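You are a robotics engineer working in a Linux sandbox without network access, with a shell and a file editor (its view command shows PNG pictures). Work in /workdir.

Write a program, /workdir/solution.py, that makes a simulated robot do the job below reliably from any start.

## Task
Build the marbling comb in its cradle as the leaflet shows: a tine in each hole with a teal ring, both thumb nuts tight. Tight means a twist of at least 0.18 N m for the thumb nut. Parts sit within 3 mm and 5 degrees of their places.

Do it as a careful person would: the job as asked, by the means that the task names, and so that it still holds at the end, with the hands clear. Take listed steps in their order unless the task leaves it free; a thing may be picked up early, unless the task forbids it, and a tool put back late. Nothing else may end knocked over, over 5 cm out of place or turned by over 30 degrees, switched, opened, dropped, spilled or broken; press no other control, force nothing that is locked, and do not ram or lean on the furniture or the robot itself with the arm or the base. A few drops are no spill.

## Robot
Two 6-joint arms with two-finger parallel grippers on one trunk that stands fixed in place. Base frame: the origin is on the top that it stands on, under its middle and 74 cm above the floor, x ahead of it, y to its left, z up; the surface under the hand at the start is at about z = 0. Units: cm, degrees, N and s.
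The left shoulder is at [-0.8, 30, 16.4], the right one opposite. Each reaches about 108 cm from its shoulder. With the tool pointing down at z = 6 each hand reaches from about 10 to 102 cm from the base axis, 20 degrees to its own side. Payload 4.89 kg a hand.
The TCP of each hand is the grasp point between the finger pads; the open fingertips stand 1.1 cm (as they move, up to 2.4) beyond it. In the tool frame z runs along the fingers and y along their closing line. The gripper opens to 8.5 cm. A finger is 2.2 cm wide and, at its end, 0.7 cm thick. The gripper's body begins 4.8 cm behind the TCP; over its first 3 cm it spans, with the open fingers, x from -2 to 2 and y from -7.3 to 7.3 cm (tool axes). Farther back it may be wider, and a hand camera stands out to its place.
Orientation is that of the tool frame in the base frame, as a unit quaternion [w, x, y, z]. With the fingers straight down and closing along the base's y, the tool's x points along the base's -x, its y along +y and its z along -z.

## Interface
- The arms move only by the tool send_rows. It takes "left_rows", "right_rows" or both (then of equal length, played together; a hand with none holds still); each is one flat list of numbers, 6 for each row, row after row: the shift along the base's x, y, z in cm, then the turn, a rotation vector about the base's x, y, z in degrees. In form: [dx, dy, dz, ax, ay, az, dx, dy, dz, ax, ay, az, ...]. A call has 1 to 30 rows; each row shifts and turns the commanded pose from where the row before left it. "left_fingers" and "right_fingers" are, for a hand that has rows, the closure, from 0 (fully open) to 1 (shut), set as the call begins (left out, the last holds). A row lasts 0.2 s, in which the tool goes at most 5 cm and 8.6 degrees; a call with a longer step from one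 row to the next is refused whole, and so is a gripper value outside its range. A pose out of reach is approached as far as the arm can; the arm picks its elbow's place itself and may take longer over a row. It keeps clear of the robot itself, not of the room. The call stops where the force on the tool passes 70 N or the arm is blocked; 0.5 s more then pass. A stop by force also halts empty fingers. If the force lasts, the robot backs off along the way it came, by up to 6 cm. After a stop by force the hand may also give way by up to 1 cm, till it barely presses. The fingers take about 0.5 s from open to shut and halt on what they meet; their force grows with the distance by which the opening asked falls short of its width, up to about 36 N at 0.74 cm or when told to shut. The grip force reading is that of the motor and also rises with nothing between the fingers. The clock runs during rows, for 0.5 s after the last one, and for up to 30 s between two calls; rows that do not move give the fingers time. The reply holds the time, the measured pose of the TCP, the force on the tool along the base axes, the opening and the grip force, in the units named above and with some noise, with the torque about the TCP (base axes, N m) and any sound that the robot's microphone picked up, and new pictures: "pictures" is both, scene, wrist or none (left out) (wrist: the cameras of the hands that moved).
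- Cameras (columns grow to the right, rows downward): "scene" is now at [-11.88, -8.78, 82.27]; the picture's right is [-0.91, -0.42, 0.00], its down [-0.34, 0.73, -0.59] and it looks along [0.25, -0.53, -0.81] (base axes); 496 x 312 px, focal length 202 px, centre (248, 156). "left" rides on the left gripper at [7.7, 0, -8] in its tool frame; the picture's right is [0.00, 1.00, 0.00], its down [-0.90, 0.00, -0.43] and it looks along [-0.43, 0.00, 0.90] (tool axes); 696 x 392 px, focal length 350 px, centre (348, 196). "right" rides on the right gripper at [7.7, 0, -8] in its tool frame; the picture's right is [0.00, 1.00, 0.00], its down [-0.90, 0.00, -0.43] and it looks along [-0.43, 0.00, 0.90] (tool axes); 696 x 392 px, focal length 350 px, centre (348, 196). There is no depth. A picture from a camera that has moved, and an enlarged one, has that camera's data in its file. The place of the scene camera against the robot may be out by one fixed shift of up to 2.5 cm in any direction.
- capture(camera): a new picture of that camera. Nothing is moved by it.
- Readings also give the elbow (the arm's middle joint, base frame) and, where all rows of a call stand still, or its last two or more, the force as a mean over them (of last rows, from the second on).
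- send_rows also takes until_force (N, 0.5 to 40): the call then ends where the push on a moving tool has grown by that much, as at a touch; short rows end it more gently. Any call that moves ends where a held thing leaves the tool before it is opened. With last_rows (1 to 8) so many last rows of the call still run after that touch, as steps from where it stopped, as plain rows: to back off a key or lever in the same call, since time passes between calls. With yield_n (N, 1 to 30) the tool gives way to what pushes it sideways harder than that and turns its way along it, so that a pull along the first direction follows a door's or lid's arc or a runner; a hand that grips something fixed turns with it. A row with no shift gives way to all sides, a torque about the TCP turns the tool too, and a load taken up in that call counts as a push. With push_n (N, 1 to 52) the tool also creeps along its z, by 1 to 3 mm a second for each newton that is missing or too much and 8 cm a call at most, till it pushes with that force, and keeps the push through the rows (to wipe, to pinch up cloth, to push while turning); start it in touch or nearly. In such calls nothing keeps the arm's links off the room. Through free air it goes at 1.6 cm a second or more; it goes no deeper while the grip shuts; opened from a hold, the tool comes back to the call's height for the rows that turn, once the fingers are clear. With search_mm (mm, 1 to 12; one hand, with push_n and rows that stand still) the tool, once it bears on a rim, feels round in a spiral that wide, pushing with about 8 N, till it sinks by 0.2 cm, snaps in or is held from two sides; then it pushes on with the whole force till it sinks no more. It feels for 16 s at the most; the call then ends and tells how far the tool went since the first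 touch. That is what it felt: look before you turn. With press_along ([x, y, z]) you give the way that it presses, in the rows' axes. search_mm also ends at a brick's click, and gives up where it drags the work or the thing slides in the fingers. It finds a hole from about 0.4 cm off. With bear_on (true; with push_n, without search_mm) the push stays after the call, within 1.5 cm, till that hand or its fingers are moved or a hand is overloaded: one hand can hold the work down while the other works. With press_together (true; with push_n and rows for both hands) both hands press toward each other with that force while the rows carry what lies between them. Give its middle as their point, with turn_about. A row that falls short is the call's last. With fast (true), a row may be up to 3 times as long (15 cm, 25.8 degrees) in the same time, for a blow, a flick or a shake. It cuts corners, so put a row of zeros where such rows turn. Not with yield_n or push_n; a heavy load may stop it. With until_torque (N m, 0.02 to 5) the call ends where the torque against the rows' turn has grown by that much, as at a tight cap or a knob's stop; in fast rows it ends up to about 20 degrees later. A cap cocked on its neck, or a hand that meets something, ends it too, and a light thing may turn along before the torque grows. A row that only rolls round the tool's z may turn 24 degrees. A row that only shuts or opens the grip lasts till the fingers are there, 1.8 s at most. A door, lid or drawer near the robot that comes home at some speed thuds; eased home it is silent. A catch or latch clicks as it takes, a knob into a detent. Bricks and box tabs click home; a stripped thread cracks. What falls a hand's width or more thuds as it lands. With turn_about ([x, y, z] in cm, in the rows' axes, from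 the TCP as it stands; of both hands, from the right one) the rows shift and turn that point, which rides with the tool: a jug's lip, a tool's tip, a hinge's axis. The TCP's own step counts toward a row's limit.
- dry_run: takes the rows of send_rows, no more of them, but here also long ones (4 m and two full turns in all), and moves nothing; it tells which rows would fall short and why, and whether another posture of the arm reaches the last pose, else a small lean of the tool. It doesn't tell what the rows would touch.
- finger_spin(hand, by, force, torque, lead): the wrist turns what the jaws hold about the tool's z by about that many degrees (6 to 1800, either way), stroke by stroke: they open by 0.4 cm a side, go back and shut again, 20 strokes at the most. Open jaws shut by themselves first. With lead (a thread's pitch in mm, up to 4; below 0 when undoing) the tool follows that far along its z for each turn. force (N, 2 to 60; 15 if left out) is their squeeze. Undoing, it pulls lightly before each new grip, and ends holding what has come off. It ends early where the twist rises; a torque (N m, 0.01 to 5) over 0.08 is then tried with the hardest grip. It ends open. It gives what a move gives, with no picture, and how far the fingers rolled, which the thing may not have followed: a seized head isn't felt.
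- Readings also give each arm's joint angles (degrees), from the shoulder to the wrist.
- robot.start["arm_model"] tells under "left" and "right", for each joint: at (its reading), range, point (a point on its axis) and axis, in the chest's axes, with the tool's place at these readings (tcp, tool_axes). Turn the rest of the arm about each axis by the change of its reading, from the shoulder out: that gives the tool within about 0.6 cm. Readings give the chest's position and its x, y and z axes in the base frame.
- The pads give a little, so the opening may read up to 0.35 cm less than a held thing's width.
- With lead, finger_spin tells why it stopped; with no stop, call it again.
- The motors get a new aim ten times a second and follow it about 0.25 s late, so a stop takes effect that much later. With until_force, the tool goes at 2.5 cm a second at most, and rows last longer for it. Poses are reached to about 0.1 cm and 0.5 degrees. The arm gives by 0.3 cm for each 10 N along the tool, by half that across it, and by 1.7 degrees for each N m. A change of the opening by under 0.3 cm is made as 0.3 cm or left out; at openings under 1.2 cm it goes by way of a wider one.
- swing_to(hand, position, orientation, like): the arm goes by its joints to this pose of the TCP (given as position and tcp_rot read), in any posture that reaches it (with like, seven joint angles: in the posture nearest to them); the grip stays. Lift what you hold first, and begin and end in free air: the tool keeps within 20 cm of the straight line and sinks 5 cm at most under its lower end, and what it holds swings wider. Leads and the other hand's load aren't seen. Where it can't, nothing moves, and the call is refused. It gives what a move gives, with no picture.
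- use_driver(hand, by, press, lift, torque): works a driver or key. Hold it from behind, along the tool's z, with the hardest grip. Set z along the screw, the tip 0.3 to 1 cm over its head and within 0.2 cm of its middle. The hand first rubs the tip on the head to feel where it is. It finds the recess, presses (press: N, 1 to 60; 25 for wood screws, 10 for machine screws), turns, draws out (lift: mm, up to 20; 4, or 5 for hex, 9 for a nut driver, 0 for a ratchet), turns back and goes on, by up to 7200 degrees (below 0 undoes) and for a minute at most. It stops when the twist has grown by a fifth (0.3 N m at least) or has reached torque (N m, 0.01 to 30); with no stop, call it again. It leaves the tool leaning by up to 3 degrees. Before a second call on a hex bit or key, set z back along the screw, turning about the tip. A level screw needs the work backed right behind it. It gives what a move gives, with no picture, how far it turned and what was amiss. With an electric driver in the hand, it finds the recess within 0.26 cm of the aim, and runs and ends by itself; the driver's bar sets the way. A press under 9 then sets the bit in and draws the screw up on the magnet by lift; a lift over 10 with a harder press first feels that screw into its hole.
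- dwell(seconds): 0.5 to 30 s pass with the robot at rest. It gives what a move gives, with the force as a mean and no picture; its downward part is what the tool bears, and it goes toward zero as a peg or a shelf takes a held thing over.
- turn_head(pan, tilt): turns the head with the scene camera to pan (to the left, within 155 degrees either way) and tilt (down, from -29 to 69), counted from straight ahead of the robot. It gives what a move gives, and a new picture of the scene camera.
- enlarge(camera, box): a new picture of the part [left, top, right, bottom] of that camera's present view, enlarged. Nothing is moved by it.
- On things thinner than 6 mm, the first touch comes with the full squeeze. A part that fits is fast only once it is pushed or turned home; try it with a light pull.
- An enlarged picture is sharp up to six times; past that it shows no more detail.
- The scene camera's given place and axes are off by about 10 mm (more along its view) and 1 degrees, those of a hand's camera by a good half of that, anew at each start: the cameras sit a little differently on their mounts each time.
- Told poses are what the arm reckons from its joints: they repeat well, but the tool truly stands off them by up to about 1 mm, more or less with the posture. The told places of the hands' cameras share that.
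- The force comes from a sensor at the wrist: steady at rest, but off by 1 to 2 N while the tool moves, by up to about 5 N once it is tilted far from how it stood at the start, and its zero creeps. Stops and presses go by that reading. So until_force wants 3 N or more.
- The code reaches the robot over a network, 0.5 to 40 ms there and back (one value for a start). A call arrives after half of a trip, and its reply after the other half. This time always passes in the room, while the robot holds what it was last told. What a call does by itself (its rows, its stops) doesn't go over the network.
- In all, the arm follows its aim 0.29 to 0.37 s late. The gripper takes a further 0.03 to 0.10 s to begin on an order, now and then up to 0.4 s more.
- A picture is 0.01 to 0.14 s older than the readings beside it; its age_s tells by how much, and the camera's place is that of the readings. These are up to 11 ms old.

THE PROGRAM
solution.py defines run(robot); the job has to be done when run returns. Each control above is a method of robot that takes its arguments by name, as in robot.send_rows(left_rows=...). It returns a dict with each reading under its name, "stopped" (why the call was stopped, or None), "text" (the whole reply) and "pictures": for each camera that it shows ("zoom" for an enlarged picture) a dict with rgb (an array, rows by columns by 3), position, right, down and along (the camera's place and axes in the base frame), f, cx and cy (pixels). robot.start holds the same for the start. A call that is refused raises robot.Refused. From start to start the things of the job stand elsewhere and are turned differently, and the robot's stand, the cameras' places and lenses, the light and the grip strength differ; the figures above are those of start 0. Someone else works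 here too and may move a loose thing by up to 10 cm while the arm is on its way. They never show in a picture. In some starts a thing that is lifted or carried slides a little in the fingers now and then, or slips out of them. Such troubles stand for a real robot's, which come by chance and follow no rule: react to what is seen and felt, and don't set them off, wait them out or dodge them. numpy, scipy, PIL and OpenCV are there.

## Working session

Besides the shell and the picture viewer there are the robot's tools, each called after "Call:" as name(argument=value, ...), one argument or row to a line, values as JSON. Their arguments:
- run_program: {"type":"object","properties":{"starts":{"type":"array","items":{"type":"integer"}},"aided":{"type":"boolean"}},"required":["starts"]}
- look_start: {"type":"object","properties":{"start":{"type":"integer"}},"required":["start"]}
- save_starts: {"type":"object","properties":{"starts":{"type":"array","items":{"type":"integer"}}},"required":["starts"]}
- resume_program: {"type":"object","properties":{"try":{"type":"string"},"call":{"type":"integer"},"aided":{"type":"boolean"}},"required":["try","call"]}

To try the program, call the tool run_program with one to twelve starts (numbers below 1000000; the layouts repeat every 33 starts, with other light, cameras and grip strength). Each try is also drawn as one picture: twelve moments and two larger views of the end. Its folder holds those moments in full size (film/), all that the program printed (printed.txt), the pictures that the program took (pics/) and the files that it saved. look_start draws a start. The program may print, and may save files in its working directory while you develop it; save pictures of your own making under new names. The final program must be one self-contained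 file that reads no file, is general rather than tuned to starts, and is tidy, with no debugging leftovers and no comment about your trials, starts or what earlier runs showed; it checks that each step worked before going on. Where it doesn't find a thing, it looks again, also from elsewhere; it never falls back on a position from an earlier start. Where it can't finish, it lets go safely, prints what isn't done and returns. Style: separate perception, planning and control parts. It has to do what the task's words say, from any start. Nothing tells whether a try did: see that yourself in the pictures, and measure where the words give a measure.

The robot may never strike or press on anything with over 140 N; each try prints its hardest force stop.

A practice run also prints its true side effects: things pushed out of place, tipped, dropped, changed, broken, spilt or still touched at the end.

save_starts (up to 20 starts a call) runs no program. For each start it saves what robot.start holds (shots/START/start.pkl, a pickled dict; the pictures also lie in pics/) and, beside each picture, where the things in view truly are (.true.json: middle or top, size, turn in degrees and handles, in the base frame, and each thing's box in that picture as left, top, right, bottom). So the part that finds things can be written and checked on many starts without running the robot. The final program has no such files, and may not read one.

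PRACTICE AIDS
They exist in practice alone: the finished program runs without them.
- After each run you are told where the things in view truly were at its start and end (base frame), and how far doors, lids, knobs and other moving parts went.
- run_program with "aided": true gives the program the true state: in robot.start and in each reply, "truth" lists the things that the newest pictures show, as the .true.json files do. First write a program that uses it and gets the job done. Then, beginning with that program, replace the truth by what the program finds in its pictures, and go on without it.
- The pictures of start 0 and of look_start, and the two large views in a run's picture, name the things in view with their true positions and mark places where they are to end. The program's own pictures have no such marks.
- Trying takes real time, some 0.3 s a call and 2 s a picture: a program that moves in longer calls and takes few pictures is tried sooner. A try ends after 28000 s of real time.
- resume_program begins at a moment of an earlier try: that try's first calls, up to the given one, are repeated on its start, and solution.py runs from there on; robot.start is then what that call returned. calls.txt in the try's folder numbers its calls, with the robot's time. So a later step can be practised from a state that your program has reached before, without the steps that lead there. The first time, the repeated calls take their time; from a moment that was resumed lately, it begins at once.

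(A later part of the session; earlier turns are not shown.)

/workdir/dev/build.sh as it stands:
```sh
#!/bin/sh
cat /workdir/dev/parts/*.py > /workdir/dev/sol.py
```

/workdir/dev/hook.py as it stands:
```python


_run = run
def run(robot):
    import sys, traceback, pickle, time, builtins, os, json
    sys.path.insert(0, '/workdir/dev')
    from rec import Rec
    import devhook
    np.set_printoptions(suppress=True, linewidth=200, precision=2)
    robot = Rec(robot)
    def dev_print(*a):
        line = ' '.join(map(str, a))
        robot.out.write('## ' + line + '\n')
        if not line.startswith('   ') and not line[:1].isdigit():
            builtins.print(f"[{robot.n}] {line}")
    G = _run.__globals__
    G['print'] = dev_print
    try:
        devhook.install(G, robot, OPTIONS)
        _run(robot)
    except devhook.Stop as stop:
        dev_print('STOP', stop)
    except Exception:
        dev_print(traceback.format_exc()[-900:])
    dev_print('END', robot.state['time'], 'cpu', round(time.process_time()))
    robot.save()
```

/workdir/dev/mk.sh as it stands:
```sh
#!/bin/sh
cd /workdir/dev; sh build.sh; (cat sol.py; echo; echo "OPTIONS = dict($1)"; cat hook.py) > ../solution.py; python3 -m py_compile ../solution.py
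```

```bash
cd /workdir/dev; head -c 29000 parts/70_job.py
```

```text
# =============================================================================
# Job
# =============================================================================

TABLE = dots(np.arange(-8, 81, 4), np.arange(-108, 109, 4), 0)  # where things are looked for
PROBES = 0.16 * np.array([(0, 0), (1, 0), (-1, 0), (0, 1), (0, -1), (2, 0), (-2, 0), (1, 1), (-1, -1), (1, -1), (-1, 1),
                          (3, 0), (-3, 0)])  # where a part is offered, in turn: along the pads and across them
RUN_DOWN = NUT_DOWN + 0.4 * PITCH  # so far a nut turns freely
WANTED_TWIST, LEAST_TWIST = 0.35, 0.22  # a nut is turned up to the one; the other has to do if the fingers slip
HOLDING_TWIST = 0.15  # so much a tight nut bears when it is tried the other way


class Mover:
    """Brings the arms to postures, one at a time, by planned routes that the robot has confirmed."""

    def __init__(self, body, planner):
        self.body, self.planner = body, planner

    def go(self, rig, joints, then=()):
        """Tells whether there was a way to the posture, and on through the further poses."""
        route = self.planner.route(rig, joints)
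        if route is None or not self.body.can_follow(rig.side, route, then):
            print("   no way", route is None, self.body.state["text"][:250] if route is not None else joints.round())
            return False
        self.body.travel(rig.side, route)
        return True

    def empty(self, side):
        return Rig(side, self.body.opening(side))

    def park(self, side):
        rest = self.planner.rest.get(side)
        return rest is None or swing(self.body.joints(side), rest) < 3 or self.go(self.empty(side), rest)

    def prepare(self, side, opening=None):
        """Gets the other arm out of this one's way, and sets this one's fingers."""
        if not (self.park(OTHER[side]) or self.park(side) and self.park(OTHER[side])):
            raise Failure(f"the {OTHER[side]} arm finds no way to its rest")
        if opening and abs(self.body.opening(side) - opening) > 0.3:
            self.body.set_fingers(side, opening)

    def look_at(self, points, distance, weights=None, sides=SIDES, unlike=()):
        weights = np.ones(len(points)) if weights is None else weights
        for side, joints in self.planner.viewpoints(sides, points, weights, distance, unlike)[:12]:
            self.prepare(side)
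            if self.go(self.empty(side), joints):
                return self.body.look(side)
        raise Failure("no camera can be brought to the place")


class Scout:
    """Finds the things and keeps the world true to the pictures."""

    def __init__(self, body, world, mover):
        self.body, self.world, self.mover = body, world, mover

    def likely_places(self):
        """Weights for the table's points: high before the hands, low far from them."""
        middle = np.mean([self.body.robot.start[side + "_position"] for side in SIDES], 0) * [0, 1, 0] + [28, 0, 0]
        weights = np.exp(-norm((TABLE - middle) / [32, 48, 1]) ** 4) + 0.02 * np.exp(-norm(TABLE - middle) / 60)
        return weights * np.all([norm(TABLE - arm.foot) > 9 for arm in ARMS.values()], 0)

    def survey(self):
        """Looks about till every part is found; then finds the cameras' mounts from closer looks."""
        stock, weights, followed = Stock(), self.likely_places(), []
        views = [self.body.look(side) for side in SIDES]
        for _ in range(16):
            for view in views:
                stock.add(view)
                self.world.things = stock.things()
                weights[view.sees(TABLE, self.world.boxes()) & (norm(TABLE - origin(view.pose)) < 75)] *= 0.15
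            if len(self.world.things) == sum(WANTED.values()):
                break
            for box in self.world.boxes():
                weights[box.distance(TABLE) < 1] = 0
            leads = [lead for lead in stock.leads() if all(norm(lead[0] - done) > 3 for done in followed)]
            if leads and len(stock.views) > 3 + 2 * len(followed):
                followed.append(leads[0][0])
                views = [self.mover.look_at(leads[0], 42)]
            else:
                views = [self.mover.look_at(TABLE, 50, weights)]
        else:
            raise Failure("not all parts were found")
        stock.calibrate(self.body.mounts)
        self.mover.planner.choose_rests()
        for side in sorted(SIDES, key=lambda side: side != views[-1].side):
            self.calibrate(stock, side)
        self.world.bare = stock.bare_table()
        for holder in self.world.all(HOLDER):
            self.world.things += [Thing(TINE, seat.local, holder) for seat in holder_seats(holder)]

    def calibrate(self, stock, side):
        things = [thing for thing in self.world.things if thing.kind.period == 180]
        points = [carry(thing.pose, oblong(*2 * thing.kind.boxes[0].half[:2], 2)) for thing in things]
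        weights = np.repeat([3.0 if thing.kind is SPINE else 1.0 for thing in things], 4)
        poses = []
        while len(poses) < 5:
            stock.add(self.mover.look_at(np.concatenate(points), 30, weights, [side], poses))
            poses.append(self.body.pose(side))
            self.world.things = stock.things()
            doubt = stock.calibrate(self.body.mounts)[side]
            print("   mount", side, self.body.mounts[side].round(2), round(doubt, 3))
            if len(poses) > 1 and doubt < 0.05:
                return

    def others(self, thing):
        return self.world.boxes(but=[thing])

    def confirm(self, thing, view):
        """Fits a thing that stands loose anew; searches for it and fails if it is no longer about there."""
        before, found = thing.pose, refit(view, thing.kind, thing.pose, self.others(thing))
        if found is None:
            self.search(thing, origin(before), view)
        else:
            thing.put(found)
        if found is None or not same_place(thing.kind, before, found, 1.0):
            raise Moved(f"the {thing.kind.name} is not where it was")

    def as_seen(self, views, seat, guess, boxes=()):
        """The seat's pose by these pictures of its base, which takes out their camera's own small errors."""
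        if seat.base is None:
            return guess
        base = fit(views, seat.base.kind, guess @ inverse(seat.local), 0.3, NEARLY_KNOWN,
                   self.others(seat.base) + list(boxes), seat.local @ shift(z=seat.depth))
        print("   base", round(base.shown, 2), round(base.in_view, 2), step_between(guess, base.pose @ seat.local).round(2))
        return base.pose @ seat.local if base.shown > 0.5 else guess

    def sits(self, part, view):
        """Whether the picture shows the part where the world has it."""
        pose = self.as_seen([view], Seat(part.base, part.local), part.pose)
        if part.base is None:
            found = refit(view, part.kind, pose, self.others(part))
            print("   lies", found is not None and step_between(pose, found).round(2))
            part.put(pose if found is None else found)
            return found is not None
        if part.kind is TINE:
            return shows_tine(view, pose, self.others(part))
        found = fit([view], part.kind, pose, 0.5, ANY_WAY * (1 if part.kind.period else 0.2), self.others(part))
        ends = [(x * part.kind.size * 0.8, 0, 0) for x in (-1, 1)] if part.kind.period else [(0, 0, 0.7)]
        off = carry(found.pose, ends) - carry(pose, ends)
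        print("   seated", round(found.shown, 2), round(found.in_view, 2), step_between(pose, found.pose).round(2), off.round(2).ravel())
        return found.shown > 0.55 and norm(off).max() < 0.75 and np.abs(off[:, 2]).max() < 0.4

    def inspect(self, parts):
        """Those of the parts that do not show in their seats, from any of three sides."""
        points, poses = np.concatenate([carry(part.pose, part.kind.solids[0].corners) for part in parts]), []
        for _ in range(3):
            view = self.mover.look_at(points, 26, unlike=poses)
            poses.append(self.body.pose(view.side))
            parts = [part for part in parts if not self.sits(part, view)]
            if not parts:
                break
        return parts

    def find(self, part, seats, near):
        """Finds a part whose place is in doubt: in one of the seats, or else lying about near that point."""
        if part not in self.world.things:
            self.world.things.append(part)
        for seat in seats:
            part.base, part.local = seat.base, seat.local
            if self.sits(part, self.mover.look_at(carry(part.pose, np.concatenate([s.corners for s in part.kind.solids[:1]])), 24)):
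                return
        self.search(part, near)

    def search(self, thing, near, view=None):
        """Finds a thing again: round that point, then farther off."""
        weights = np.exp(-(norm((TABLE - near)[:, :2]) / 11) ** 2) + 0.003 * self.likely_places()
        with self.world.supposing(without=[t for t in self.world.things if thing in (t, t.base)]):
            for _ in range(10):
                view = view or self.mover.look_at(TABLE, 36, weights)
                for found in spot(view, thing.kind, boxes=self.world.boxes()):
                    if found.worth > LEAST_WORTH and not in_conflict(thing.kind, found, self.world.things):
                        thing.base, thing.local = None, found.pose
                        return
                weights[view.sees(TABLE, self.world.boxes()) & (norm(TABLE - origin(view.pose)) < 60)] *= 0.2
                view = None
        raise Failure(f"the {thing.kind.name} was not found again")

    def read_rings(self, spine):
        points, poses = carry(spine.pose, vec(*np.transpose(HOLES), SPINE_TOP)), []
        for _ in range(4):
            view = self.mover.look_at(points, 24, unlike=poses)
            poses.append(self.body.pose(view.side))
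            holes = ringed_holes(view, Thing(SPINE, fit([view], SPINE, spine.pose, 0.4, NEARLY_KNOWN, self.others(spine)).pose))
            if holes:
                return holes
        raise Failure("the rings could not be read")


class Carrier:
    """Takes parts and puts them in their seats."""

    def __init__(self, body, world, planner, mover, scout):
        self.body, self.world, self.planner, self.mover, self.scout = body, world, planner, mover, scout

    def bring(self, part, seat):
        """Gets the part into the seat, by way of a stop-over if need be."""
        patience = STOP_OVER_COST
        for _ in range(8):
            if self.world.occupant(seat) is part:
                return
            if self.carry(part, self.planner.options(part, seat, patience)):
                patience = np.inf
        raise Failure(f"the {part.kind.name} could not be put in its place")

    def carry(self, part, moves):
        """Makes the first of the moves that the robot can make, and tells whether it went as planned.

        If not, the part is left lying and the world knows where.
        """
        move = next((move for move in moves if self.approach(part, move)), None)
        if move is None:
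            raise Failure(f"no hand can carry the {part.kind.name}")
        print(f"{self.body.state['time']:.0f} carry", part.kind.name, move.side, round(move.cost, 1), origin(part.pose).round(1), origin(move.seat.pose).round(1))
        seats, rig = [move.seat, Seat(part.base, part.local)], None
        try:
            rig = self.take(part, move)
            self.put(part, rig, move.seat)
            return True
        except Failure as failure:
            print(f"Trying again, as {failure}.")
            if not isinstance(failure, (Dropped, Moved)):
                self.planner.failed.append((part, move))
        if part not in self.world.things and rig and self.body.holds(move.side, part.kind):
            self.put_away(part, rig)
        if part not in self.world.things:
            near = origin(self.body.pose(move.side))
            self.let_go(move.side, part.kind)
            self.scout.find(part, [seat for seat in seats if seat.base and norm((origin(seat.pose) - near)[:2]) < 6], near)
        return False

    def put_away(self, part, rig):
        """Sets the held part down in a free place."""
        for seat in self.planner.free_seats(part, origin(self.body.pose(rig.side))):
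            try:
                if part not in self.world.things and self.planner.puts(rig, seat):
                    self.put(part, rig, seat)
            except Dropped:
                return
            except Failure as failure:
                print(f"Trying elsewhere, as {failure}.")
        if part not in self.world.things:
            tool = self.body.pose(rig.side)
            self.body.glide(rig.side, shift(z=-tool[2, 3]) @ tool, 0.1, until_force=5)

    def let_go(self, side, kind):
        self.body.set_fingers(side, kind.hold.opening)
        self.body.glide(side, self.body.pose(side) @ shift(z=-STAND_OFF), 0.3)

    def approach(self, part, move):
        """Goes to the stand-off over the part, if the robot confirms both ends of the move."""
        side, seat, arm = move.side, move.seat, ARMS[move.side]
        self.mover.prepare(side, part.kind.hold.opening)
        with self.world.supposing(without=[part]):
            places = self.planner.puts(Rig(side, part.kind.hold.width, part.kind, inverse(move.grip)), seat)[:2]
        for tool in [shift(z=fall) @ seat.pose @ turned @ move.grip for turned, fall in places]:
            route = self.planner.route(self.mover.empty(side), arm.joints(shift(z=seat.depth + HOVER) @ tool))
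            if route is not None and self.body.can_follow(side, route, [tool, tool @ shift(z=-STAND_OFF)]):
                tool = part.pose @ move.grip
                return self.mover.go(self.mover.empty(side), arm.joints(tool @ shift(z=-STAND_OFF)),
                                     [tool, shift(z=lift_for(part)) @ tool])
            print("   put not confirmed", route is None, self.body.state["text"][:250])
        return False

    def take(self, part, move):
        body, side, kind = self.body, move.side, part.kind
        for back in (5.0, 0.0):
            view = body.look(side)
            self.scout.confirm(part.base or part, view)
            pose = self.scout.as_seen([view], Seat(part.base, part.local), part.pose)
            if kind is TINE and part.base and shows_tine(view, pose, self.scout.others(part)) is False:
                body.glide(side, body.pose(side) @ shift(z=back - 5.0), 0.3)
                self.scout.find(part, [Seat(part.base, part.local)], origin(pose))
                raise Failure("the tine did not show in its holder")
            tool = pose @ move.grip
            if body.glide(side, tool @ shift(z=-back), 0.3, **({} if back else {"until_force": 7})):
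                body.glide(side, tool @ shift(z=-STAND_OFF), 0.4)
                raise Failure(f"the fingers met something on their way to the {kind.name}")
        body.settle(side, tool)
        body.set_fingers(side, 0)
        if not body.holds(side, kind):
            self.let_go(side, kind)
            raise Failure(f"the fingers missed the {kind.name}")
        rig = Rig(side, kind.hold.width, kind, inverse(body.pose(side)) @ pose)
        self.world.things.remove(part)
        body.glide(side, shift(z=lift_for(part)) @ body.pose(side), 0.25)
        return rig

    def sight(self, rig, seat=None, seat_pose=None):
        """Looks where the part sits in the fingers; given a seat, also gives where that is."""
        body, side, kind = self.body, rig.side, rig.kind
        if not body.holds(side, kind):
            raise Dropped(f"the {kind.name} slipped from the {side} hand")
        views, tool = [body.look(side)], body.pose(side)
        if not kind.period:
            points = [carry(tool @ rig.held, solid.corners) for solid in kind.solids]
            if seat:
                points.append(carry(seat_pose, circle(1.2, seat.depth)))
            views.append(body.magnify(side, views[0], np.concatenate(points)))
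        found = fit_held(views[-1], kind, tool, rig.held)
        print("   held", round(found.shown, 2), round(found.in_view, 2), (step_between(rig.held, inverse(tool) @ found.pose)).round(2))
        if found.shown > 0.5:
            rig.held = inverse(tool) @ found.pose
        return self.scout.as_seen(views, seat, seat_pose, Thing(kind, tool @ rig.held).boxes()) if seat else seat_pose

    def hover(self, rig, seat):
        """Brings the held part over its seat; gives its turn and fall there, and the seat's pose as seen."""
        arm = ARMS[rig.side]
        for turned, fall in self.planner.puts(rig, seat)[:8]:
            down = shift(z=fall) @ seat.pose @ turned
            over = shift(z=seat.depth + HOVER) @ down
            beside = [shift(z=4) @ over @ shift(y=y) for y in (6, -6) if rig.kind.period and seat.base]
            beside.sort(key=lambda pose: -self.planner.room(rig, arm.joints(pose @ inverse(rig.held)))[0])
            for first in beside + [over]:
                tools = np.array([first, over, down]) @ inverse(rig.held)
                joints = arm.joints(tools[0])
                if (self.planner.room(rig, joints) >= CLOSE).all() and self.mover.go(rig, joints, tools[1:]):
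                    return turned, fall, self.sight(rig, seat, seat.pose)
        raise Failure(f"the {rig.kind.name} cannot be brought over its place")

    def put(self, part, rig, seat):
        body, side, kind = self.body, rig.side, rig.kind
        self.sight(rig)
        turned, fall, target = self.hover(rig, seat)
        entry = seat.depth - fall
        for along, across in PROBES if seat.depth else PROBES[:2]:
            closing = unit(body.pose(side)[:3, 1] * [1, 1, 0])
            probe = shift(*(along * np.cross(closing, UP) + across * closing + fall * UP))
            for _ in range(3):
                tool = probe @ target @ turned @ inverse(rig.held)
                body.settle(side, shift(z=entry + 1.5) @ tool)
                target = self.sight(rig, None if kind.period else seat, target)
                tool, before = probe @ target @ turned @ inverse(rig.held), tool
                if norm(origin(tool @ rig.held) - origin(before @ rig.held)) < 0.15:
                    break
            body.settle(side, shift(z=entry + 1.5) @ tool)
            press = 0.0 if fall else 0.15
            short = body.lower(side, shift(z=-press) @ tool, entry + press, kind.hold.touch) - press
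            print("   lowered", along, across, round(short, 2), body.wrench(side)[0])
            if short < max(0.3, entry / 2, entry - 1.2):
                break
            body.glide(side, shift(z=1.5) @ body.pose(side), 0.3)
        else:
            raise Failure(f"the {kind.name} does not go into its place")
        self.let_go(side, kind)
        part.base, part.local = seat.base, seat.local @ turned if kind.period else seat.local
        self.world.things.append(part)
        if not self.scout.sits(part, body.look(side)):
            self.scout.find(part, [Seat(part.base, part.local)], origin(part.pose))


class Tightener:
    """Screws the nuts down in strokes, turning the hand about the stud."""

    def __init__(self, body, world, planner, mover):
        self.body, self.world, self.planner, self.mover = body, world, planner, mover

    def approach(self, nut, stroke):
        self.mover.prepare(stroke.side, NUT.hold.opening)
        angles = stroke.arc * np.array([4, 3, 2, 1, 0, 2, 4, 5, 6, 7, 8]) / 8
        tools = shift(*origin(nut.pose)) @ turn(z=-angles) @ stroke.grip
        return self.mover.go(self.mover.empty(stroke.side), ARMS[stroke.side].joints(tools[0] @ shift(z=-STAND_OFF)), tools)

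    @contextmanager
    def at(self, seat):
        """Brings a hand to the nut on that stud, and takes it away again afterwards."""
        body, nut = self.body, self.world.occupant(seat)
        stroke = next((stroke for stroke in self.planner.strokes(seat)[:12] if self.approach(nut, stroke)), None)
        if stroke is None:
            raise Failure("no hand can turn the nut")
        side = stroke.side
        print(f"{body.state['time']:.0f} screw", side, stroke.arc, round(stroke.cost, 1))
        view = body.magnify(side, body.look(side), carry(nut.pose, circle(2.0, 0.7)))
        found = fit([view], NUT, nut.pose, 0.3, NEARLY_KNOWN, self.world.boxes(but=[nut]))
        print("   nut", round(found.shown, 2), step_between(nut.pose, found.pose).round(2))
        crank = Crank(body, stroke, nut, origin(found.pose if found.shown > 0.6 else nut.pose)[:2])
        try:
            if body.glide(side, crank.tool(crank.angle), 0.3, until_force=8):
                raise Failure("the fingers met something on their way to the nut")
            yield crank
        finally:
            crank.let_go()
            middle = shift(z=max(body.pose(side)[2, 3] - crank.tool(0)[2, 3], 0)) @ crank.tool(stroke.arc / 2)
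            body.glide(side, middle)
            body.glide(side, middle @ shift(z=-STAND_OFF), 0.3)

    @staticmethod
    def spin(crank):
        """Spins the nut down to just over the bar, in whole strokes."""
        while (left := FACE * np.round((crank.nut.local[2, 3] - RUN_DOWN) / PITCH * 360 / FACE)) > 0:
            crank.take_hold()
            crank.turn_to(min(crank.arc, left))

    @staticmethod
    def wind(crank, arc):
        """Turns the nut on till it takes the wanted twist, or till the pads ride over its corners twice running."""
        twists, slips = [0.0, 0.0], 0
        for _ in range(int(6 * 360 / arc)):
            crank.take_hold()
            first, openings = len(twists), [crank.body.opening(crank.side)]
            for twist in crank.steps(arc, STEP):
                twists.append(twist)
                openings.append(crank.body.opening(crank.side))
                if np.mean(twists[-3:]) >= WANTED_TWIST:
                    print("   wound", np.round(twists[first:], 2), openings)
                    return
            print("   steps", np.round(twists[first:], 2), openings)
            slips = slips + 1 if np.ptp(openings) > 0.09 and max(twists[first:]) >= LEAST_TWIST else 0
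            if slips == 2:
                return
        raise Failure("the nut does not get tight")

    @staticmethod
    def holds(crank, arc):
        """Whether the nut resists being undone; one that is only jammed on a tipped bar does not."""
        crank.take_hold(arc)
        twists = [0.0]
        for twist in crank.steps(0, 0.6 * STEP):
            twists.append(twist)
            if -np.mean(twists[-2:]) >= HOLDING_TWIST:
                print("   holds", np.round(twists, 2))
                return True
        print("   holds not", np.round(twists, 2))
        return False

    def run_down(self, seat):
        with self.at(seat) as crank:
            self.spin(crank)

    def tighten(self, seat):
        """Tells whether the nut, turned as far as it goes, also holds."""
        with self.at(seat) as crank:
            self.spin(crank)
            arc = min(crank.arc, FACE)
            crank.tare(arc)
            self.wind(crank, arc)
            holds = self.holds(crank, arc)
            self.wind(crank, arc)
            crank.nut.local = shift(z=NUT_DOWN - crank.nut.local[2, 3]) @ crank.nut.local
            return holds

    def slacken(self, seat):
        with self.at(seat) as crank:
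            for _ in range(2):
                crank.take_hold(min(crank.arc, FACE))
                crank.turn_to(0)


class Job:
    def __init__(self, robot):
        self.body, self.world = Body(robot), World()
        self.planner = Planner(self.body, self.world)
        self.mover = Mover(self.body, self.planner)
        self.scout = Scout(self.body, self.world, self.mover)
        self.carrier = Carrier(self.body, self.world, self.planner, self.mover, self.scout)
        self.tightener = Tightener(self.body, self.world, self.planner, self.mover)
        self.holes = None

    @property
    def spine(self):
        return self.world.all(SPINE)[0]

    def fetch_far_parts(self):
        """The comb will stand in the way of an arm's shoulder; parts out of reach by then are fetched first."""
        cradle = self.world.all(CRADLE)[0]
        spine = Thing(SPINE, spine_seat(cradle).local, cradle)
        bar = Thing(BAR, bar_seat(spine).local, spine)
        for kind, seats, built in ((BAR, [bar_seat(spine)], [spine]), (NUT, nut_seats(spine), [spine, bar]),
                                   (TINE, tine_seats(spine, [HOLES[0], HOLES[-1]]), [spine])):
            for part in self.world.all(kind):
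                for _ in range(4):
                    with self.world.supposing_built(built), self.world.supposing(without=self.world.all(TINE)):
                        if self.planner.can_take(part):
                            break
                    if moves := self.planner.stop_overs(part, seats, built):
                        self.carrier.carry(part, moves)

    def seat_spine(self):
        self.carrier.bring(self.spine, spine_seat(self.world.all(CRADLE)[0]))

    def set_tines(self):
        self.holes = self.holes or self.scout.read_rings(self.spine)
        seats = tine_seats(self.spine, self.holes)
        if len(seats) > len(self.world.all(TINE)):
            raise Failure("there are more rings than tines")
        while empty := [seat for seat in seats if not self.world.occupant(seat)]:
            self.carrier.bring(*self.planner.pairs([t for t in self.world.all(TINE) if t.base is not self.spine], empty)[0])
        if astray := self.scout.inspect([self.world.occupant(seat) for seat in seats]):
            self.scout.search(astray[0], origin(astray[0].pose))
            raise Failure("a tine was not in its hole")

    def lay_bar(self):
        self.carrier.bring(self.world.all(BAR)[0], bar_seat(self.spine))

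    def studs(self):
        """The nuts' seats, first the one at which a hand has the least room."""
        return sorted(nut_seats(self.spine), key=lambda seat: -min([s.cost for s in self.planner.strokes(seat)], default=0))

    def start_nuts(self):
        """The easy nut goes down to just over the bar, so that the other one cannot tip it."""
        studs = self.studs()
        while empty := [seat for seat in studs if not self.world.occupant(seat)]:
            self.carrier.bring(*self.planner.pairs([n for n in self.world.all(NUT) if n.base is not self.spine], empty)[0])
        self.tightener.run_down(studs[1])

    def tighten_nuts(self):
        """A nut that does not hold is jammed by the other one, through the bar; that one is eased for a while."""
        studs = self.studs()
        loose, easings = list(studs), 0
        while loose:
            if self.tightener.tighten(loose[0]) or easings == 2:
                del loose[0]
            else:
                loose[1:], easings = [seat for seat in studs if seat is not loose[0]], easings + 1
                self.tightener.slacken(loose[1])
        if astray := self.scout.inspect(self.world.all(BAR) + self.world.all(NUT)):
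            raise Failure(f"a {astray[0].kind.name} does not show in its place")

    def steps(self):
        return {"find the parts": self.scout.survey, "fetch the far parts": self.fetch_far_parts,
                "seat the spine": self.seat_spine, "set the tines": self.set_tines, "lay the handle bar": self.lay_bar,
                "start the nuts": self.start_nuts, "tighten the nuts": self.tighten_nuts}

    def clear_hands(self):
        for side in SIDES * 2:
            try:
                self.mover.park(side)
            except Failure as failure:
                print(f"The {side} arm is not at rest, as {failure}.")


def succeeds(step, attempts=3):
    for _ in range(attempts):
        try:
            step()
            return True
        except Failure as failure:
            print(f"A step failed, as {failure}.")
    return False


def run(robot):
    job = Job(robot)
    left = job.steps()
    for name, step in job.steps().items():
        if not succeeds(step):
            break
        del left[name]
    job.clear_hands()
    print(f"Not done: {', '.join(left)}." if left else "The comb is built and both nuts are tight.")
```

```bash
cd /workdir/dev; cat rec.py replay.py plib.py show.py; ls /workdir/runs | tail -20; df -h /workdir | tail -1
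```

```text
import pickle, numpy as np
class Rec:
    """wraps the robot, keeps the readings of each picture"""
    def __init__(s,robot): s._r=robot; s.start=robot.start; s.Refused=robot.Refused; s.log=[]; s.n=0; s.out=open('trace.txt','w',buffering=1); s.state={k:v for k,v in robot.start.items() if k not in('pictures','arm_model')}; s.first=dict(s.state)
    def __getattr__(s,name):
        f=getattr(s._r,name)
        def g(**k):
            s.n+=1; r=f(**k); s.state.update({a:b for a,b in r.items() if a!='pictures'}); st=s.state
            if name in('capture','enlarge'): s.log.append((name,k['camera'],dict(s.state)))
            line=f"{s.n} {st['time']:.1f} {name}"
            for side in('left','right'):
                if side+'_rows' in k and name=='send_rows':
                    R=np.reshape(k[side+'_rows'],(-1,6))
                    line+=f" {side[0]} n{len(R)} d{R.sum(0).round(2).tolist()} {({a:round(b,2) for a,b in k.items() if 'rows' not in a}) or ''} p{st[side+'_position']} F{st[side+'_ft_force']} T{st[side+'_ft_torque']} o{st[side+'_opening']} g{st[side+'_grip_force']} {('TOUCH' if 'as much as was asked' in (r['stopped'] or '') else (r['stopped'] or ''))}"
            snd=[l for l in r['text'].split('\n') if 'sound' in l.lower() or 'heard' in l.lower()]
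            s.out.write(line.replace(', ',' ')+(' '+' '.join(snd)[:80] if snd else '')+'\n')
            return r
        return g
    def save(s): pickle.dump((s.first,s.log),open('states.pkl','wb'))
from plib import *
import pickle, glob
NAMES={'comb spine':SPINE,'comb handle bar':BAR,'thumb nut':NUT,'tine holder':HOLDER,'comb cradle':CRADLE,'comb leaflet':LEAFLET,'comb tine':TINE}
class Fake:
    def __init__(s,st): s.start=st
def load(run,lo=0,hi=10**6):
    first,log=pickle.load(open(run+'/states.pkl','rb'))
    files=[f[:-4] for f in sorted(glob.glob(run+'/pics/*.png'),key=lambda f:int(f.split('/')[-1].split('_')[0])) if '/000_' not in f]
    calls=[int(l.split()[0]) for l in open(run+'/trace.txt') if l.split()[2:3] in (['capture'],['enlarge']) and l[0]!='#'] if os.path.exists(run+'/trace.txt') else list(range(999))
    body=Body(Fake(first)); views=[]; truth={}
    for (c,cam,st),f,n in zip(log,files,calls):
        if not lo<=n<=hi or (c=='enlarge' and not views): continue
        for t in st.get('truth',[]): truth[(t['name'],round(t['centre'][0]/1.5),round(t['centre'][1]/1.5))]=t
        if cam=='scene': continue
        body.state=st; p=vis0.load(f); v=body.view(cam,p,views[-1].whole if c=='enlarge' else None); v.rgb=p['rgb']; v.name=f.split('/')[-1]; v.side=cam; v.state=st; v.n=n; v.tool=body.pose(cam)
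        v.whole=views[-1].whole if c=='enlarge' else v; views.append(v)
    return body,views,list(truth.values())
RUNS=sorted(glob.glob('/workdir/runs/01[56]_start*'),key=lambda r:int(r.split('start')[1]))

def mounts_of(run,body):
    for l in open(run+'/trace.txt'):
        if l.startswith('##    mount'):
            body.mounts[l.split()[2]][:]=np.array(l[l.index('[')+1:l.index(']')].split(),float)
import sys, importlib, os, subprocess
sys.path.insert(0,'/workdir/dev')
import numpy as np, cv2
np.set_printoptions(suppress=True,linewidth=170,precision=3)
import vis0
from sol import *
import sol
NOLINKS=Capsules.of([((6,-42,0),(6,-42,17),6.5)])
def mkview(path,mount=None,opening=8.5,whole=None,links=NOLINKS):
    p=vis0.load(path); mount=np.zeros(6) if mount is None else mount
    v=View('left' if 'left' in path else 'right',p,mount,[],links,whole); tool=v.told@inverse(CAMERA); v.fingers=[b.moved(tool) for b in finger_boxes(opening)]
    v.rgb=p['rgb']; v.name=path.split('/')[-1]; v.tool=tool; return v
def draw(view,traces=(),scale=2,img=None):
    if img is None: img=cv2.resize(view.rgb[...,::-1],None,fx=scale,fy=scale,interpolation=cv2.INTER_CUBIC).copy()
    for t,pose in traces:
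        P=view.project(carry(pose,t.points))
        for p,q,f in zip(P,t.pixels,t.found):
            cv2.circle(img,tuple(np.round(((p+.5)*scale-.5)*16).astype(int).tolist()),12,(0,255,0) if f else (0,0,255),-1,cv2.LINE_AA,4)
            if f: cv2.line(img,tuple(np.round(((p+.5)*scale-.5)*16).astype(int).tolist()),tuple(np.round(((q+.5)*scale-.5)*16).astype(int).tolist()),(255,0,255),1,cv2.LINE_AA,4)
    return img
def desc(pose): return f"({pose[0,3]:.2f},{pose[1,3]:.2f},{pose[2,3]:.2f}) yaw {yaw_of(pose):.2f} tilt {tilt_of(pose):.1f}"
def sheet(ims,cols,out='/workdir/pics/m.png'):
    h=max(i.shape[0] for i in ims); w=max(i.shape[1] for i in ims); o=[]
    for i in ims:
        c=np.zeros((h,w,3),np.uint8); c[:i.shape[0],:i.shape[1]]=i; o.append(c)
    while len(o)%cols: o.append(np.zeros((h,w,3),np.uint8))
    cv2.imwrite(out,np.vstack([np.hstack(o[k:k+cols]) for k in range(0,len(o),cols)]))
from replay import *
run='/workdir/runs/'+sys.argv[1]; cols=int(sys.argv[2]); sc=float(sys.argv[3]); ims=[]
for a in sys.argv[4:]:
    lo,hi=(map(int,a.split('-')) if '-' in a else (int(a),int(a)))
    for v in load(run,lo-1,hi)[1]:
        if v.n>=lo:
            im=cv2.resize(v.rgb[...,::-1],(int(696*sc),int(392*sc)),interpolation=cv2.INTER_AREA).copy(); cv2.putText(im,f'{v.n} {v.name}',(3,14),0,.5,(0,0,255)); ims.append(im)
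sheet(ims,cols)
029_start0
029_start2
029_start23
029_start4
029_start5
029_start9
030_start0
030_start2
030_start23
030_start4
030_start5
030_start9
031_start4
032_start4
033_start23
034_start23
035_start33
035_start42
035_start49
035_start60
/dev/vda        252G  2.8G   79G   4% /
```

```bash
cd /workdir/dev; sh mk.sh; tail -5 ../solution.py; cat t9.py
```

```text
        dev_print('STOP', stop)
    except Exception:
        dev_print(traceback.format_exc()[-900:])
    dev_print('END', robot.state['time'], 'cpu', round(time.process_time()))
    robot.save()
# planner on surveyed layouts
from replay import *
import time
class B:
    def __init__(s): s.q=dict(left=np.array([0,-15,100,85,90,0.]),right=np.array([-40,-15,100,85,90,0.]))
    def joints(s,side): return s.q[side]
    def opening(s,side): return 4.
    def pose(s,side): return ARMS[side].pose(s.q[side])
def lean(g): return round(np.degrees(np.arctan2(np.hypot(g[0,2],g[1,2])*np.sign(-g[2,0]),-g[2,2])))
def layout(r):
    c=r+'/things.pkl'
    if not os.path.exists(c):
        b,views,truth=load(r); st=Stock()
        for v in views: st.add(v)
        th=st.things(); st.calibrate(b.mounts); L=[(t.kind.name,t.pose) for t in th]
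        if 'leaflet' not in [n for n,_ in L]: t=[x for x in truth if 'leaflet' in x['name']][0]; L.append(('leaflet',flat(*t['centre'][:2],t['yaw'])))
        pickle.dump(L,open(c,'wb'))
    K={k.name:k for k in WANTED}; return [Thing(K[n],p) for n,p in pickle.load(open(c,'rb'))]
for r in RUNS[int(sys.argv[1])::int(sys.argv[2])]:
    w=World(); w.things=layout(r); b=B(); p=Planner(b,w); t0=time.time(); out=[]
    pts=np.concatenate([carry(t.pose,oblong(*(2*t.kind.boxes[0].half[:2]),0)) for t in w.things if t.kind is not LEAFLET])
    H=ConvexHull(pts[:,:2]).equations; c=dots(np.arange(0,80),np.arange(-100,100),0); w.bare=c[(c[:,:2]@H[:,:2].T+H[:,2]).max(1)<3]
    for h in w.all(HOLDER): w.things+=[Thing(TINE,s.local,h) for s in holder_seats(h)]
    p.choose_rests(); b.q=dict(p.rest)
    def bring(part,seat):
        for k in range(3):
            m=next(p.options(part,seat,STOP_OVER_COST if k==0 else 99),None)
            if m is None: out.append('FAIL '+part.kind.name); part.base,part.local=seat.base,seat.local; return
            out.append(f"{part.kind.name[-3:]}:{m.side[0]}{lean(m.grip)}/{m.cost:.1f}"+('' if m.seat is seat else '>'))
            part.base,part.local=m.seat.base,m.seat.local
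            if m.seat is seat: return
    cr=w.all(CRADLE)[0]; S=Thing(SPINE,spine_seat(cr).local,cr); Bb=Thing(BAR,bar_seat(S).local,S)
    for kind,seats,built in ((BAR,[bar_seat(S)],[S]),(NUT,nut_seats(S),[S,Bb]),(TINE,tine_seats(S,[HOLES[0],HOLES[-1]]),[S])):
        for part in w.all(kind):
            with w.supposing(without=[t for t in w.things if t.kind in [x.kind for x in built]],added=built): ok=p.can_take(part)
            if ok: continue
            m=p.stop_overs(part,seats,built)
            if not m: out.append('NOFERRY '+kind.name); continue
            m=m[0]; out.append(f"ferry-{kind.name[-3:]}:{m.side[0]}{lean(m.grip)}/{m.cost:.1f}@{m.seat.pose[0,3]:.0f},{m.seat.pose[1,3]:.0f}"); part.base,part.local=m.seat.base,m.seat.local
    sp=w.all(SPINE)[0]; bring(sp,spine_seat(w.all(CRADLE)[0]))
    seats=tine_seats(sp,[(x,.9*(-1)**k) for k,x in enumerate(np.arange(-7.5,8,3))])
    while seats:
        t,s=p.pairs([t for t in w.all(TINE) if t.base is not sp],seats)[0]; bring(t,s); seats=[x for x in seats if x is not s]
    bring(w.all(BAR)[0],bar_seat(sp))
    seats=sorted(nut_seats(sp), key=lambda seat: -min([s.cost for s in p.strokes(seat)], default=0))
    for k,seat in enumerate(seats):
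        n=next(nut for nut, stud in p.pairs([n for n in w.all(NUT) if n.base is not sp], seats[k:]) if stud is seat)
        bring(n,seat); s=p.strokes(seat); out.append(f"stroke:{s[0].side[0]}{lean(s[0].grip)}/{s[0].arc:.0f}/{s[0].cost:.1f}" if s else 'NOSTROKE'); n.local=shift(z=-.53)@n.local
    s=p.strokes(seats[0]); out.append(f"stroke:{s[0].side[0]}{lean(s[0].grip)}/{s[0].arc:.0f}/{s[0].cost:.1f}" if s else 'NOSTROKE')
    print(r.split('start')[1],round(w.all(CRADLE)[0].pose[1,3]),[int(v[0]) for v in p.rest.values()],' '.join(out),f'{time.time()-t0:.0f}s',flush=True)
```

```bash
cd /workdir/dev; sh mk.sh "stop_at_drop=True"
```

```text
(no output)
```

Call:
run_program(
  starts=[100,102,105,109,111,115],
  aided=true,
)

```text
start 100: the program ran to its end; ended at 964 s after 834 calls; force stops 0; side effects: none; picture: runs/036_start100/film.png
truly, at the start (base frame, cm): comb spine middle [22.8, -18.0, 2.4], turned 179.0 degrees; comb tine middle [28.2, -4.1, 3.3], turned -57.0 degrees; comb tine middle [30.2, -7.5, 3.3], turned -57.0 degrees; comb tine middle [32.3, -10.9, 3.3], turned -57.0 degrees; comb tine middle [25.3, -68.3, 3.3], turned -54.0 degrees; comb tine middle [27.8, -71.4, 3.3], turned -54.0 degrees; comb handle bar middle [35.3, -65.5, 1.8], turned 92.0 degrees; thumb nut middle [15.6, -8.2, 0.7], turned -101.0 degrees; thumb nut middle [31.7, -36.4, 0.7], turned -18.0 degrees; tine holder middle [30.2, -7.5, 1.4], turned -59.0 degrees; walnut bow tie middle [34.0, 9.5, 0.7], turned 8.0 degrees; walnut bow tie middle [28.5, 9.5, 0.7], turned 3.0 degrees; comb leaflet middle [53.4, -39.0, 13.3], turned -94.0 degrees; walnut bow tie middle [23.0, 9.5, 0.7], turned -6.0 degrees; tine holder middle [25.3, -68.3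, 1.4], turned -52.0 degrees; short frame bar middle [23.0, 19.1, 0.9], turned -3.0 degrees
truly, at the end (base frame, cm): comb spine middle [20.6, -41.0, 7.2], turned -90.0 degrees; comb tine middle [19.7, -39.5, 4.3], turned 45.0 degrees; comb tine middle [19.7, -33.5, 4.3], turned 106.0 degrees; comb tine middle [21.5, -36.5, 4.3], turned -75.0 degrees; comb tine middle [21.4, -42.5, 4.3], turned -14.0 degrees; comb tine middle [35.0, -32.2, 0.4], turned -151.0 degrees; comb tine middle [30.3, -47.1, 0.4], turned 180.0 degrees; comb handle bar middle [35.3, -65.5, 1.8], turned 92.0 degrees; thumb nut middle [15.6, -8.2, 0.7], turned -101.0 degrees; thumb nut middle [31.7, -36.4, 0.7], turned -18.0 degrees; comb leaflet middle [53.4, -39.0, 13.3], turned -94.0 degrees; tine holder middle [30.2, -7.5, 1.4], turned -59.0 degrees; tine holder middle [25.3, -68.3, 1.4], turned -52.0 degrees
[420] Trying again, as the tine does not go into its place.
[551] Trying elsewhere, as the tine does not go into its place.
[683] Trying elsewhere, as the tine does not go into its place.
[815] Trying elsewhere, as the tine does not go into its place.
[834] STOP dropped tine near [ 30.  -42.8   5.1]
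[834] END 964.0 cpu 58

start 102: the program ran to its end; ended at 144 s after 87 calls; force stops 0; side effects: none; picture: runs/036_start102/film.png
truly, at the start (base frame, cm): comb spine middle [33.5, -31.0, 2.4], turned 91.0 degrees; comb tine middle [25.3, -74.4, 3.3], turned -124.0 degrees; comb tine middle [23.1, -77.8, 3.3], turned -124.0 degrees; comb handle bar middle [15.0, -60.6, 1.8], turned -37.0 degrees; thumb nut middle [35.8, -2.3, 0.7], turned 101.0 degrees; thumb nut middle [41.5, -79.7, 0.7], turned -145.0 degrees; tine holder middle [23.1, -77.8, 1.4], turned -122.0 degrees; tine holder middle [22.5, -14.9, 1.4], turned -82.0 degrees; short frame bar middle [23.0, 19.1, 0.9], turned -3.0 degrees
truly, at the end (base frame, cm): comb spine middle [33.5, -31.0, 2.4], turned 91.0 degrees; comb tine middle [22.0, -10.9, 3.3], turned -80.0 degrees; comb tine middle [22.6, -14.9, 3.3], turned -80.0 degrees; comb tine middle [23.1, -18.8, 3.3], turned -80.0 degrees; comb tine middle [25.3, -74.4, 3.3], turned -124.0 degrees; comb tine middle [23.1, -77.8, 3.3], turned -124.0 degrees; comb tine middle [21.0, -81.2, 3.3], turned -124.0 degrees; comb handle bar middle [27.9, -46.2, 1.8], turned -90.0 degrees; thumb nut middle [35.8, -2.3, 0.7], turned 101.0 degrees; thumb nut middle [36.2, -73.6, 0.7], turned -145.0 degrees; tine holder middle [23.1, -77.8, 1.4], turned -122.0 degrees; frame leaflet middle [51.9, 45.0, 13.3], turned -90.0 degrees; comb leaflet middle [53.6, -53.4, 13.3], turned -90.0 degrees; short frame bar middle [23.0, 27.1, 0.9], turned 3.0 degrees; walnut bow tie middle [34.0, 9.5, 0.7], turned 8.0 degrees; short frame bar middle [23.0, 19.1, 0.9], turned -3.0 degrees
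[61] Trying again, as the thumb nut is not where it was.
[73] Trying again, as the part slipped from the right hand.
[87] STOP dropped thumb nut near [ 36.1 -73.7   6.8]
[87] END 143.8 cpu 20

start 105: the program ran to its end; ended at 171 s after 101 calls; force stops 0; side effects: none; picture: runs/036_start105/film.png
truly, at the start (base frame, cm): comb spine middle [14.9, -19.6, 2.4], turned -173.0 degrees; comb tine middle [25.5, -2.2, 3.3], turned -121.0 degrees; comb tine middle [23.4, -5.6, 3.3], turned -121.0 degrees; comb tine middle [21.2, -8.9, 3.3], turned -121.0 degrees; comb tine middle [12.4, -67.6, 3.3], turned -63.0 degrees; comb tine middle [14.3, -71.1, 3.3], turned -63.0 degrees; comb tine middle [16.3, -74.6, 3.3], turned -63.0 degrees; comb handle bar middle [37.7, -46.3, 1.8], turned 97.0 degrees; thumb nut middle [39.6, -28.4, 0.7], turned 120.0 degrees; thumb nut middle [27.5, -76.3, 0.7], turned -172.0 degrees; tine holder middle [14.4, -71.1, 1.4], turned -61.0 degrees; walnut bow tie middle [34.0, 9.5, 0.7], turned 8.0 degrees; comb leaflet middle [54.5, -36.8, 13.3], turned -93.0 degrees; walnut bow tie middle [28.5, 9.5, 0.7], turned 3.0 degrees; tine holder middle [23.3, -5.5, 1.4], turned -123.0 degrees
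truly, at the end (base frame, cm): comb spine middle [14.9, -19.6, 2.4], turned -173.0 degrees; comb tine middle [25.5, -2.2, 3.3], turned -121.0 degrees; comb tine middle [23.4, -5.6, 3.3], turned -121.0 degrees; comb tine middle [21.2, -8.9, 3.3], turned -121.0 degrees; comb tine middle [14.3, -71.1, 3.3], turned -63.0 degrees; comb tine middle [26.9, -24.9, 0.4], turned 134.0 degrees; comb handle bar middle [37.7, -46.3, 1.8], turned 97.0 degrees; thumb nut middle [39.6, -28.4, 0.7], turned 120.0 degrees; thumb nut middle [30.1, -32.1, 0.7], turned -173.0 degrees; tine holder middle [23.3, -5.5, 1.4], turned -123.0 degrees; comb leaflet middle [54.5, -36.8, 13.3], turned -93.0 degrees; walnut bow tie middle [28.5, 9.5, 0.7], turned 3.0 degrees; walnut bow tie middle [34.0, 9.5, 0.7], turned 8.0 degrees
[85] Trying again, as the part slipped from the right hand.
[101] STOP dropped tine near [ 34.5 -28.9   4.8]
[101] END 170.8 cpu 24

start 109: the program ran to its end; ended at 1473 s after 949 calls; force stops 0; side effects: none; picture: runs/036_start109/film.png
truly, at the start (base frame, cm): comb spine middle [33.3, -29.3, 2.4], turned -60.0 degrees; comb tine middle [16.3, -70.1, 3.3], turned -95.0 degrees; comb tine middle [16.0, -74.1, 3.3], turned -95.0 degrees; comb tine middle [15.9, -78.1, 3.3], turned -95.0 degrees; comb handle bar middle [30.0, -55.1, 1.8], turned 72.0 degrees; thumb nut middle [27.1, 4.9, 0.7], turned 30.0 degrees; thumb nut middle [41.3, -75.8, 0.7], turned -120.0 degrees; tine holder middle [19.0, -6.7, 1.4], turned -115.0 degrees; tine holder middle [16.1, -74.1, 1.4], turned -93.0 degrees; comb leaflet middle [54.3, -40.4, 13.3], turned -86.0 degrees; short frame bar middle [23.0, 19.1, 0.9], turned -3.0 degrees
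truly, at the end (base frame, cm): comb spine middle [20.5, -41.0, 7.2], turned -90.0 degrees; comb handle bar middle [20.5, -41.0, 9.0], turned 89.0 degrees; thumb nut middle [20.5, -30.6, 9.1], turned 31.0 degrees; thumb nut middle [20.4, -51.4, 9.1], turned -177.0 degrees; frame leaflet middle [51.9, 45.0, 13.3], turned -90.0 degrees
[109] Trying again, as the tine cannot be brought over its place.
[949] The comb is built and both nuts are tight.
[949] END 1472.5 cpu 67

start 111: the program ran to its end; ended at 1400 s after 932 calls; force stops 0; side effects: none; picture: runs/036_start111/film.png
truly, at the start (base frame, cm): comb spine middle [28.8, -20.8, 2.4], turned 101.0 degrees; comb handle bar middle [36.5, -51.7, 1.8], turned -94.0 degrees; thumb nut middle [37.8, -12.3, 0.7], turned -57.0 degrees; thumb nut middle [25.3, -71.9, 0.7], turned 162.0 degrees; walnut bow tie middle [34.0, 9.5, 0.7], turned 8.0 degrees; tine holder middle [15.6, -73.2, 1.4], turned -76.0 degrees; walnut bow tie middle [28.5, 9.5, 0.7], turned 3.0 degrees; comb leaflet middle [53.5, -43.8, 13.3], turned -95.0 degrees; walnut bow tie middle [23.0, 9.5, 0.7], turned -6.0 degrees; tine holder middle [15.8, -2.7, 1.4], turned -110.0 degrees
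truly, at the end (base frame, cm): comb spine middle [20.5, -41.0, 7.2], turned 90.0 degrees; comb tine middle [19.6, -33.5, 4.3], turned -52.0 degrees; comb tine middle [19.6, -39.5, 4.3], turned -15.0 degrees; comb tine middle [19.6, -45.5, 4.3], turned -58.0 degrees; comb handle bar middle [20.5, -41.0, 9.0], turned -90.0 degrees; thumb nut middle [20.5, -30.6, 9.1], turned 37.0 degrees; thumb nut middle [20.5, -51.4, 9.1], turned 92.0 degrees; frame leaflet middle [51.9, 45.0, 13.3], turned -90.0 degrees; short frame bar middle [23.0, 27.1, 0.9], turned 3.0 degrees; walnut bow tie middle [34.0, 9.5, 0.7], turned 8.0 degrees; short frame bar middle [23.0, 19.1, 0.9], turned -3.0 degrees; walnut bow tie middle [28.5, 9.5, 0.7], turned 3.0 degrees
[932] The comb is built and both nuts are tight.
[932] END 1400.2 cpu 57

start 115: the program ran to its end; ended at 643 s after 487 calls; force stops 0; side effects: none; picture: runs/036_start115/film.png
truly, at the start (base frame, cm): comb tine middle [13.3, -64.3, 3.3], turned -94.0 degrees; comb tine middle [13.1, -68.3, 3.3], turned -94.0 degrees; comb tine middle [13.0, -72.3, 3.3], turned -94.0 degrees; comb handle bar middle [42.0, -81.6, 1.8], turned 70.0 degrees; thumb nut middle [30.8, -44.1, 0.7], turned -116.0 degrees; thumb nut middle [28.3, -61.2, 0.7], turned -3.0 degrees; tine holder middle [13.1, -68.3, 1.4], turned -92.0 degrees; tine holder middle [29.2, -8.1, 1.4], turned -58.0 degrees
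truly, at the end (base frame, cm): comb spine middle [20.5, -41.0, 7.2], turned 90.0 degrees; comb handle bar middle [20.6, -41.0, 9.0], turned 90.0 degrees; thumb nut middle [20.5, -30.6, 9.7], turned 170.0 degrees; thumb nut middle [28.3, -61.2, 0.7], turned -3.0 degrees; frame leaflet middle [51.9, 45.0, 13.3], turned -90.0 degrees; short frame bar middle [23.0, 27.1, 0.9], turned 3.0 degrees; short frame bar middle [23.0, 19.1, 0.9], turned -3.0 degrees
[44] Trying again, as the handle bar is not where it was.
[485] A step failed, as no hand can carry the thumb nut.
[485] A step failed, as no hand can carry the thumb nut.
[485] A step failed, as no hand can carry the thumb nut.
[487] Not done: start the nuts, tighten the nuts.
[487] END 642.6 cpu 67
```

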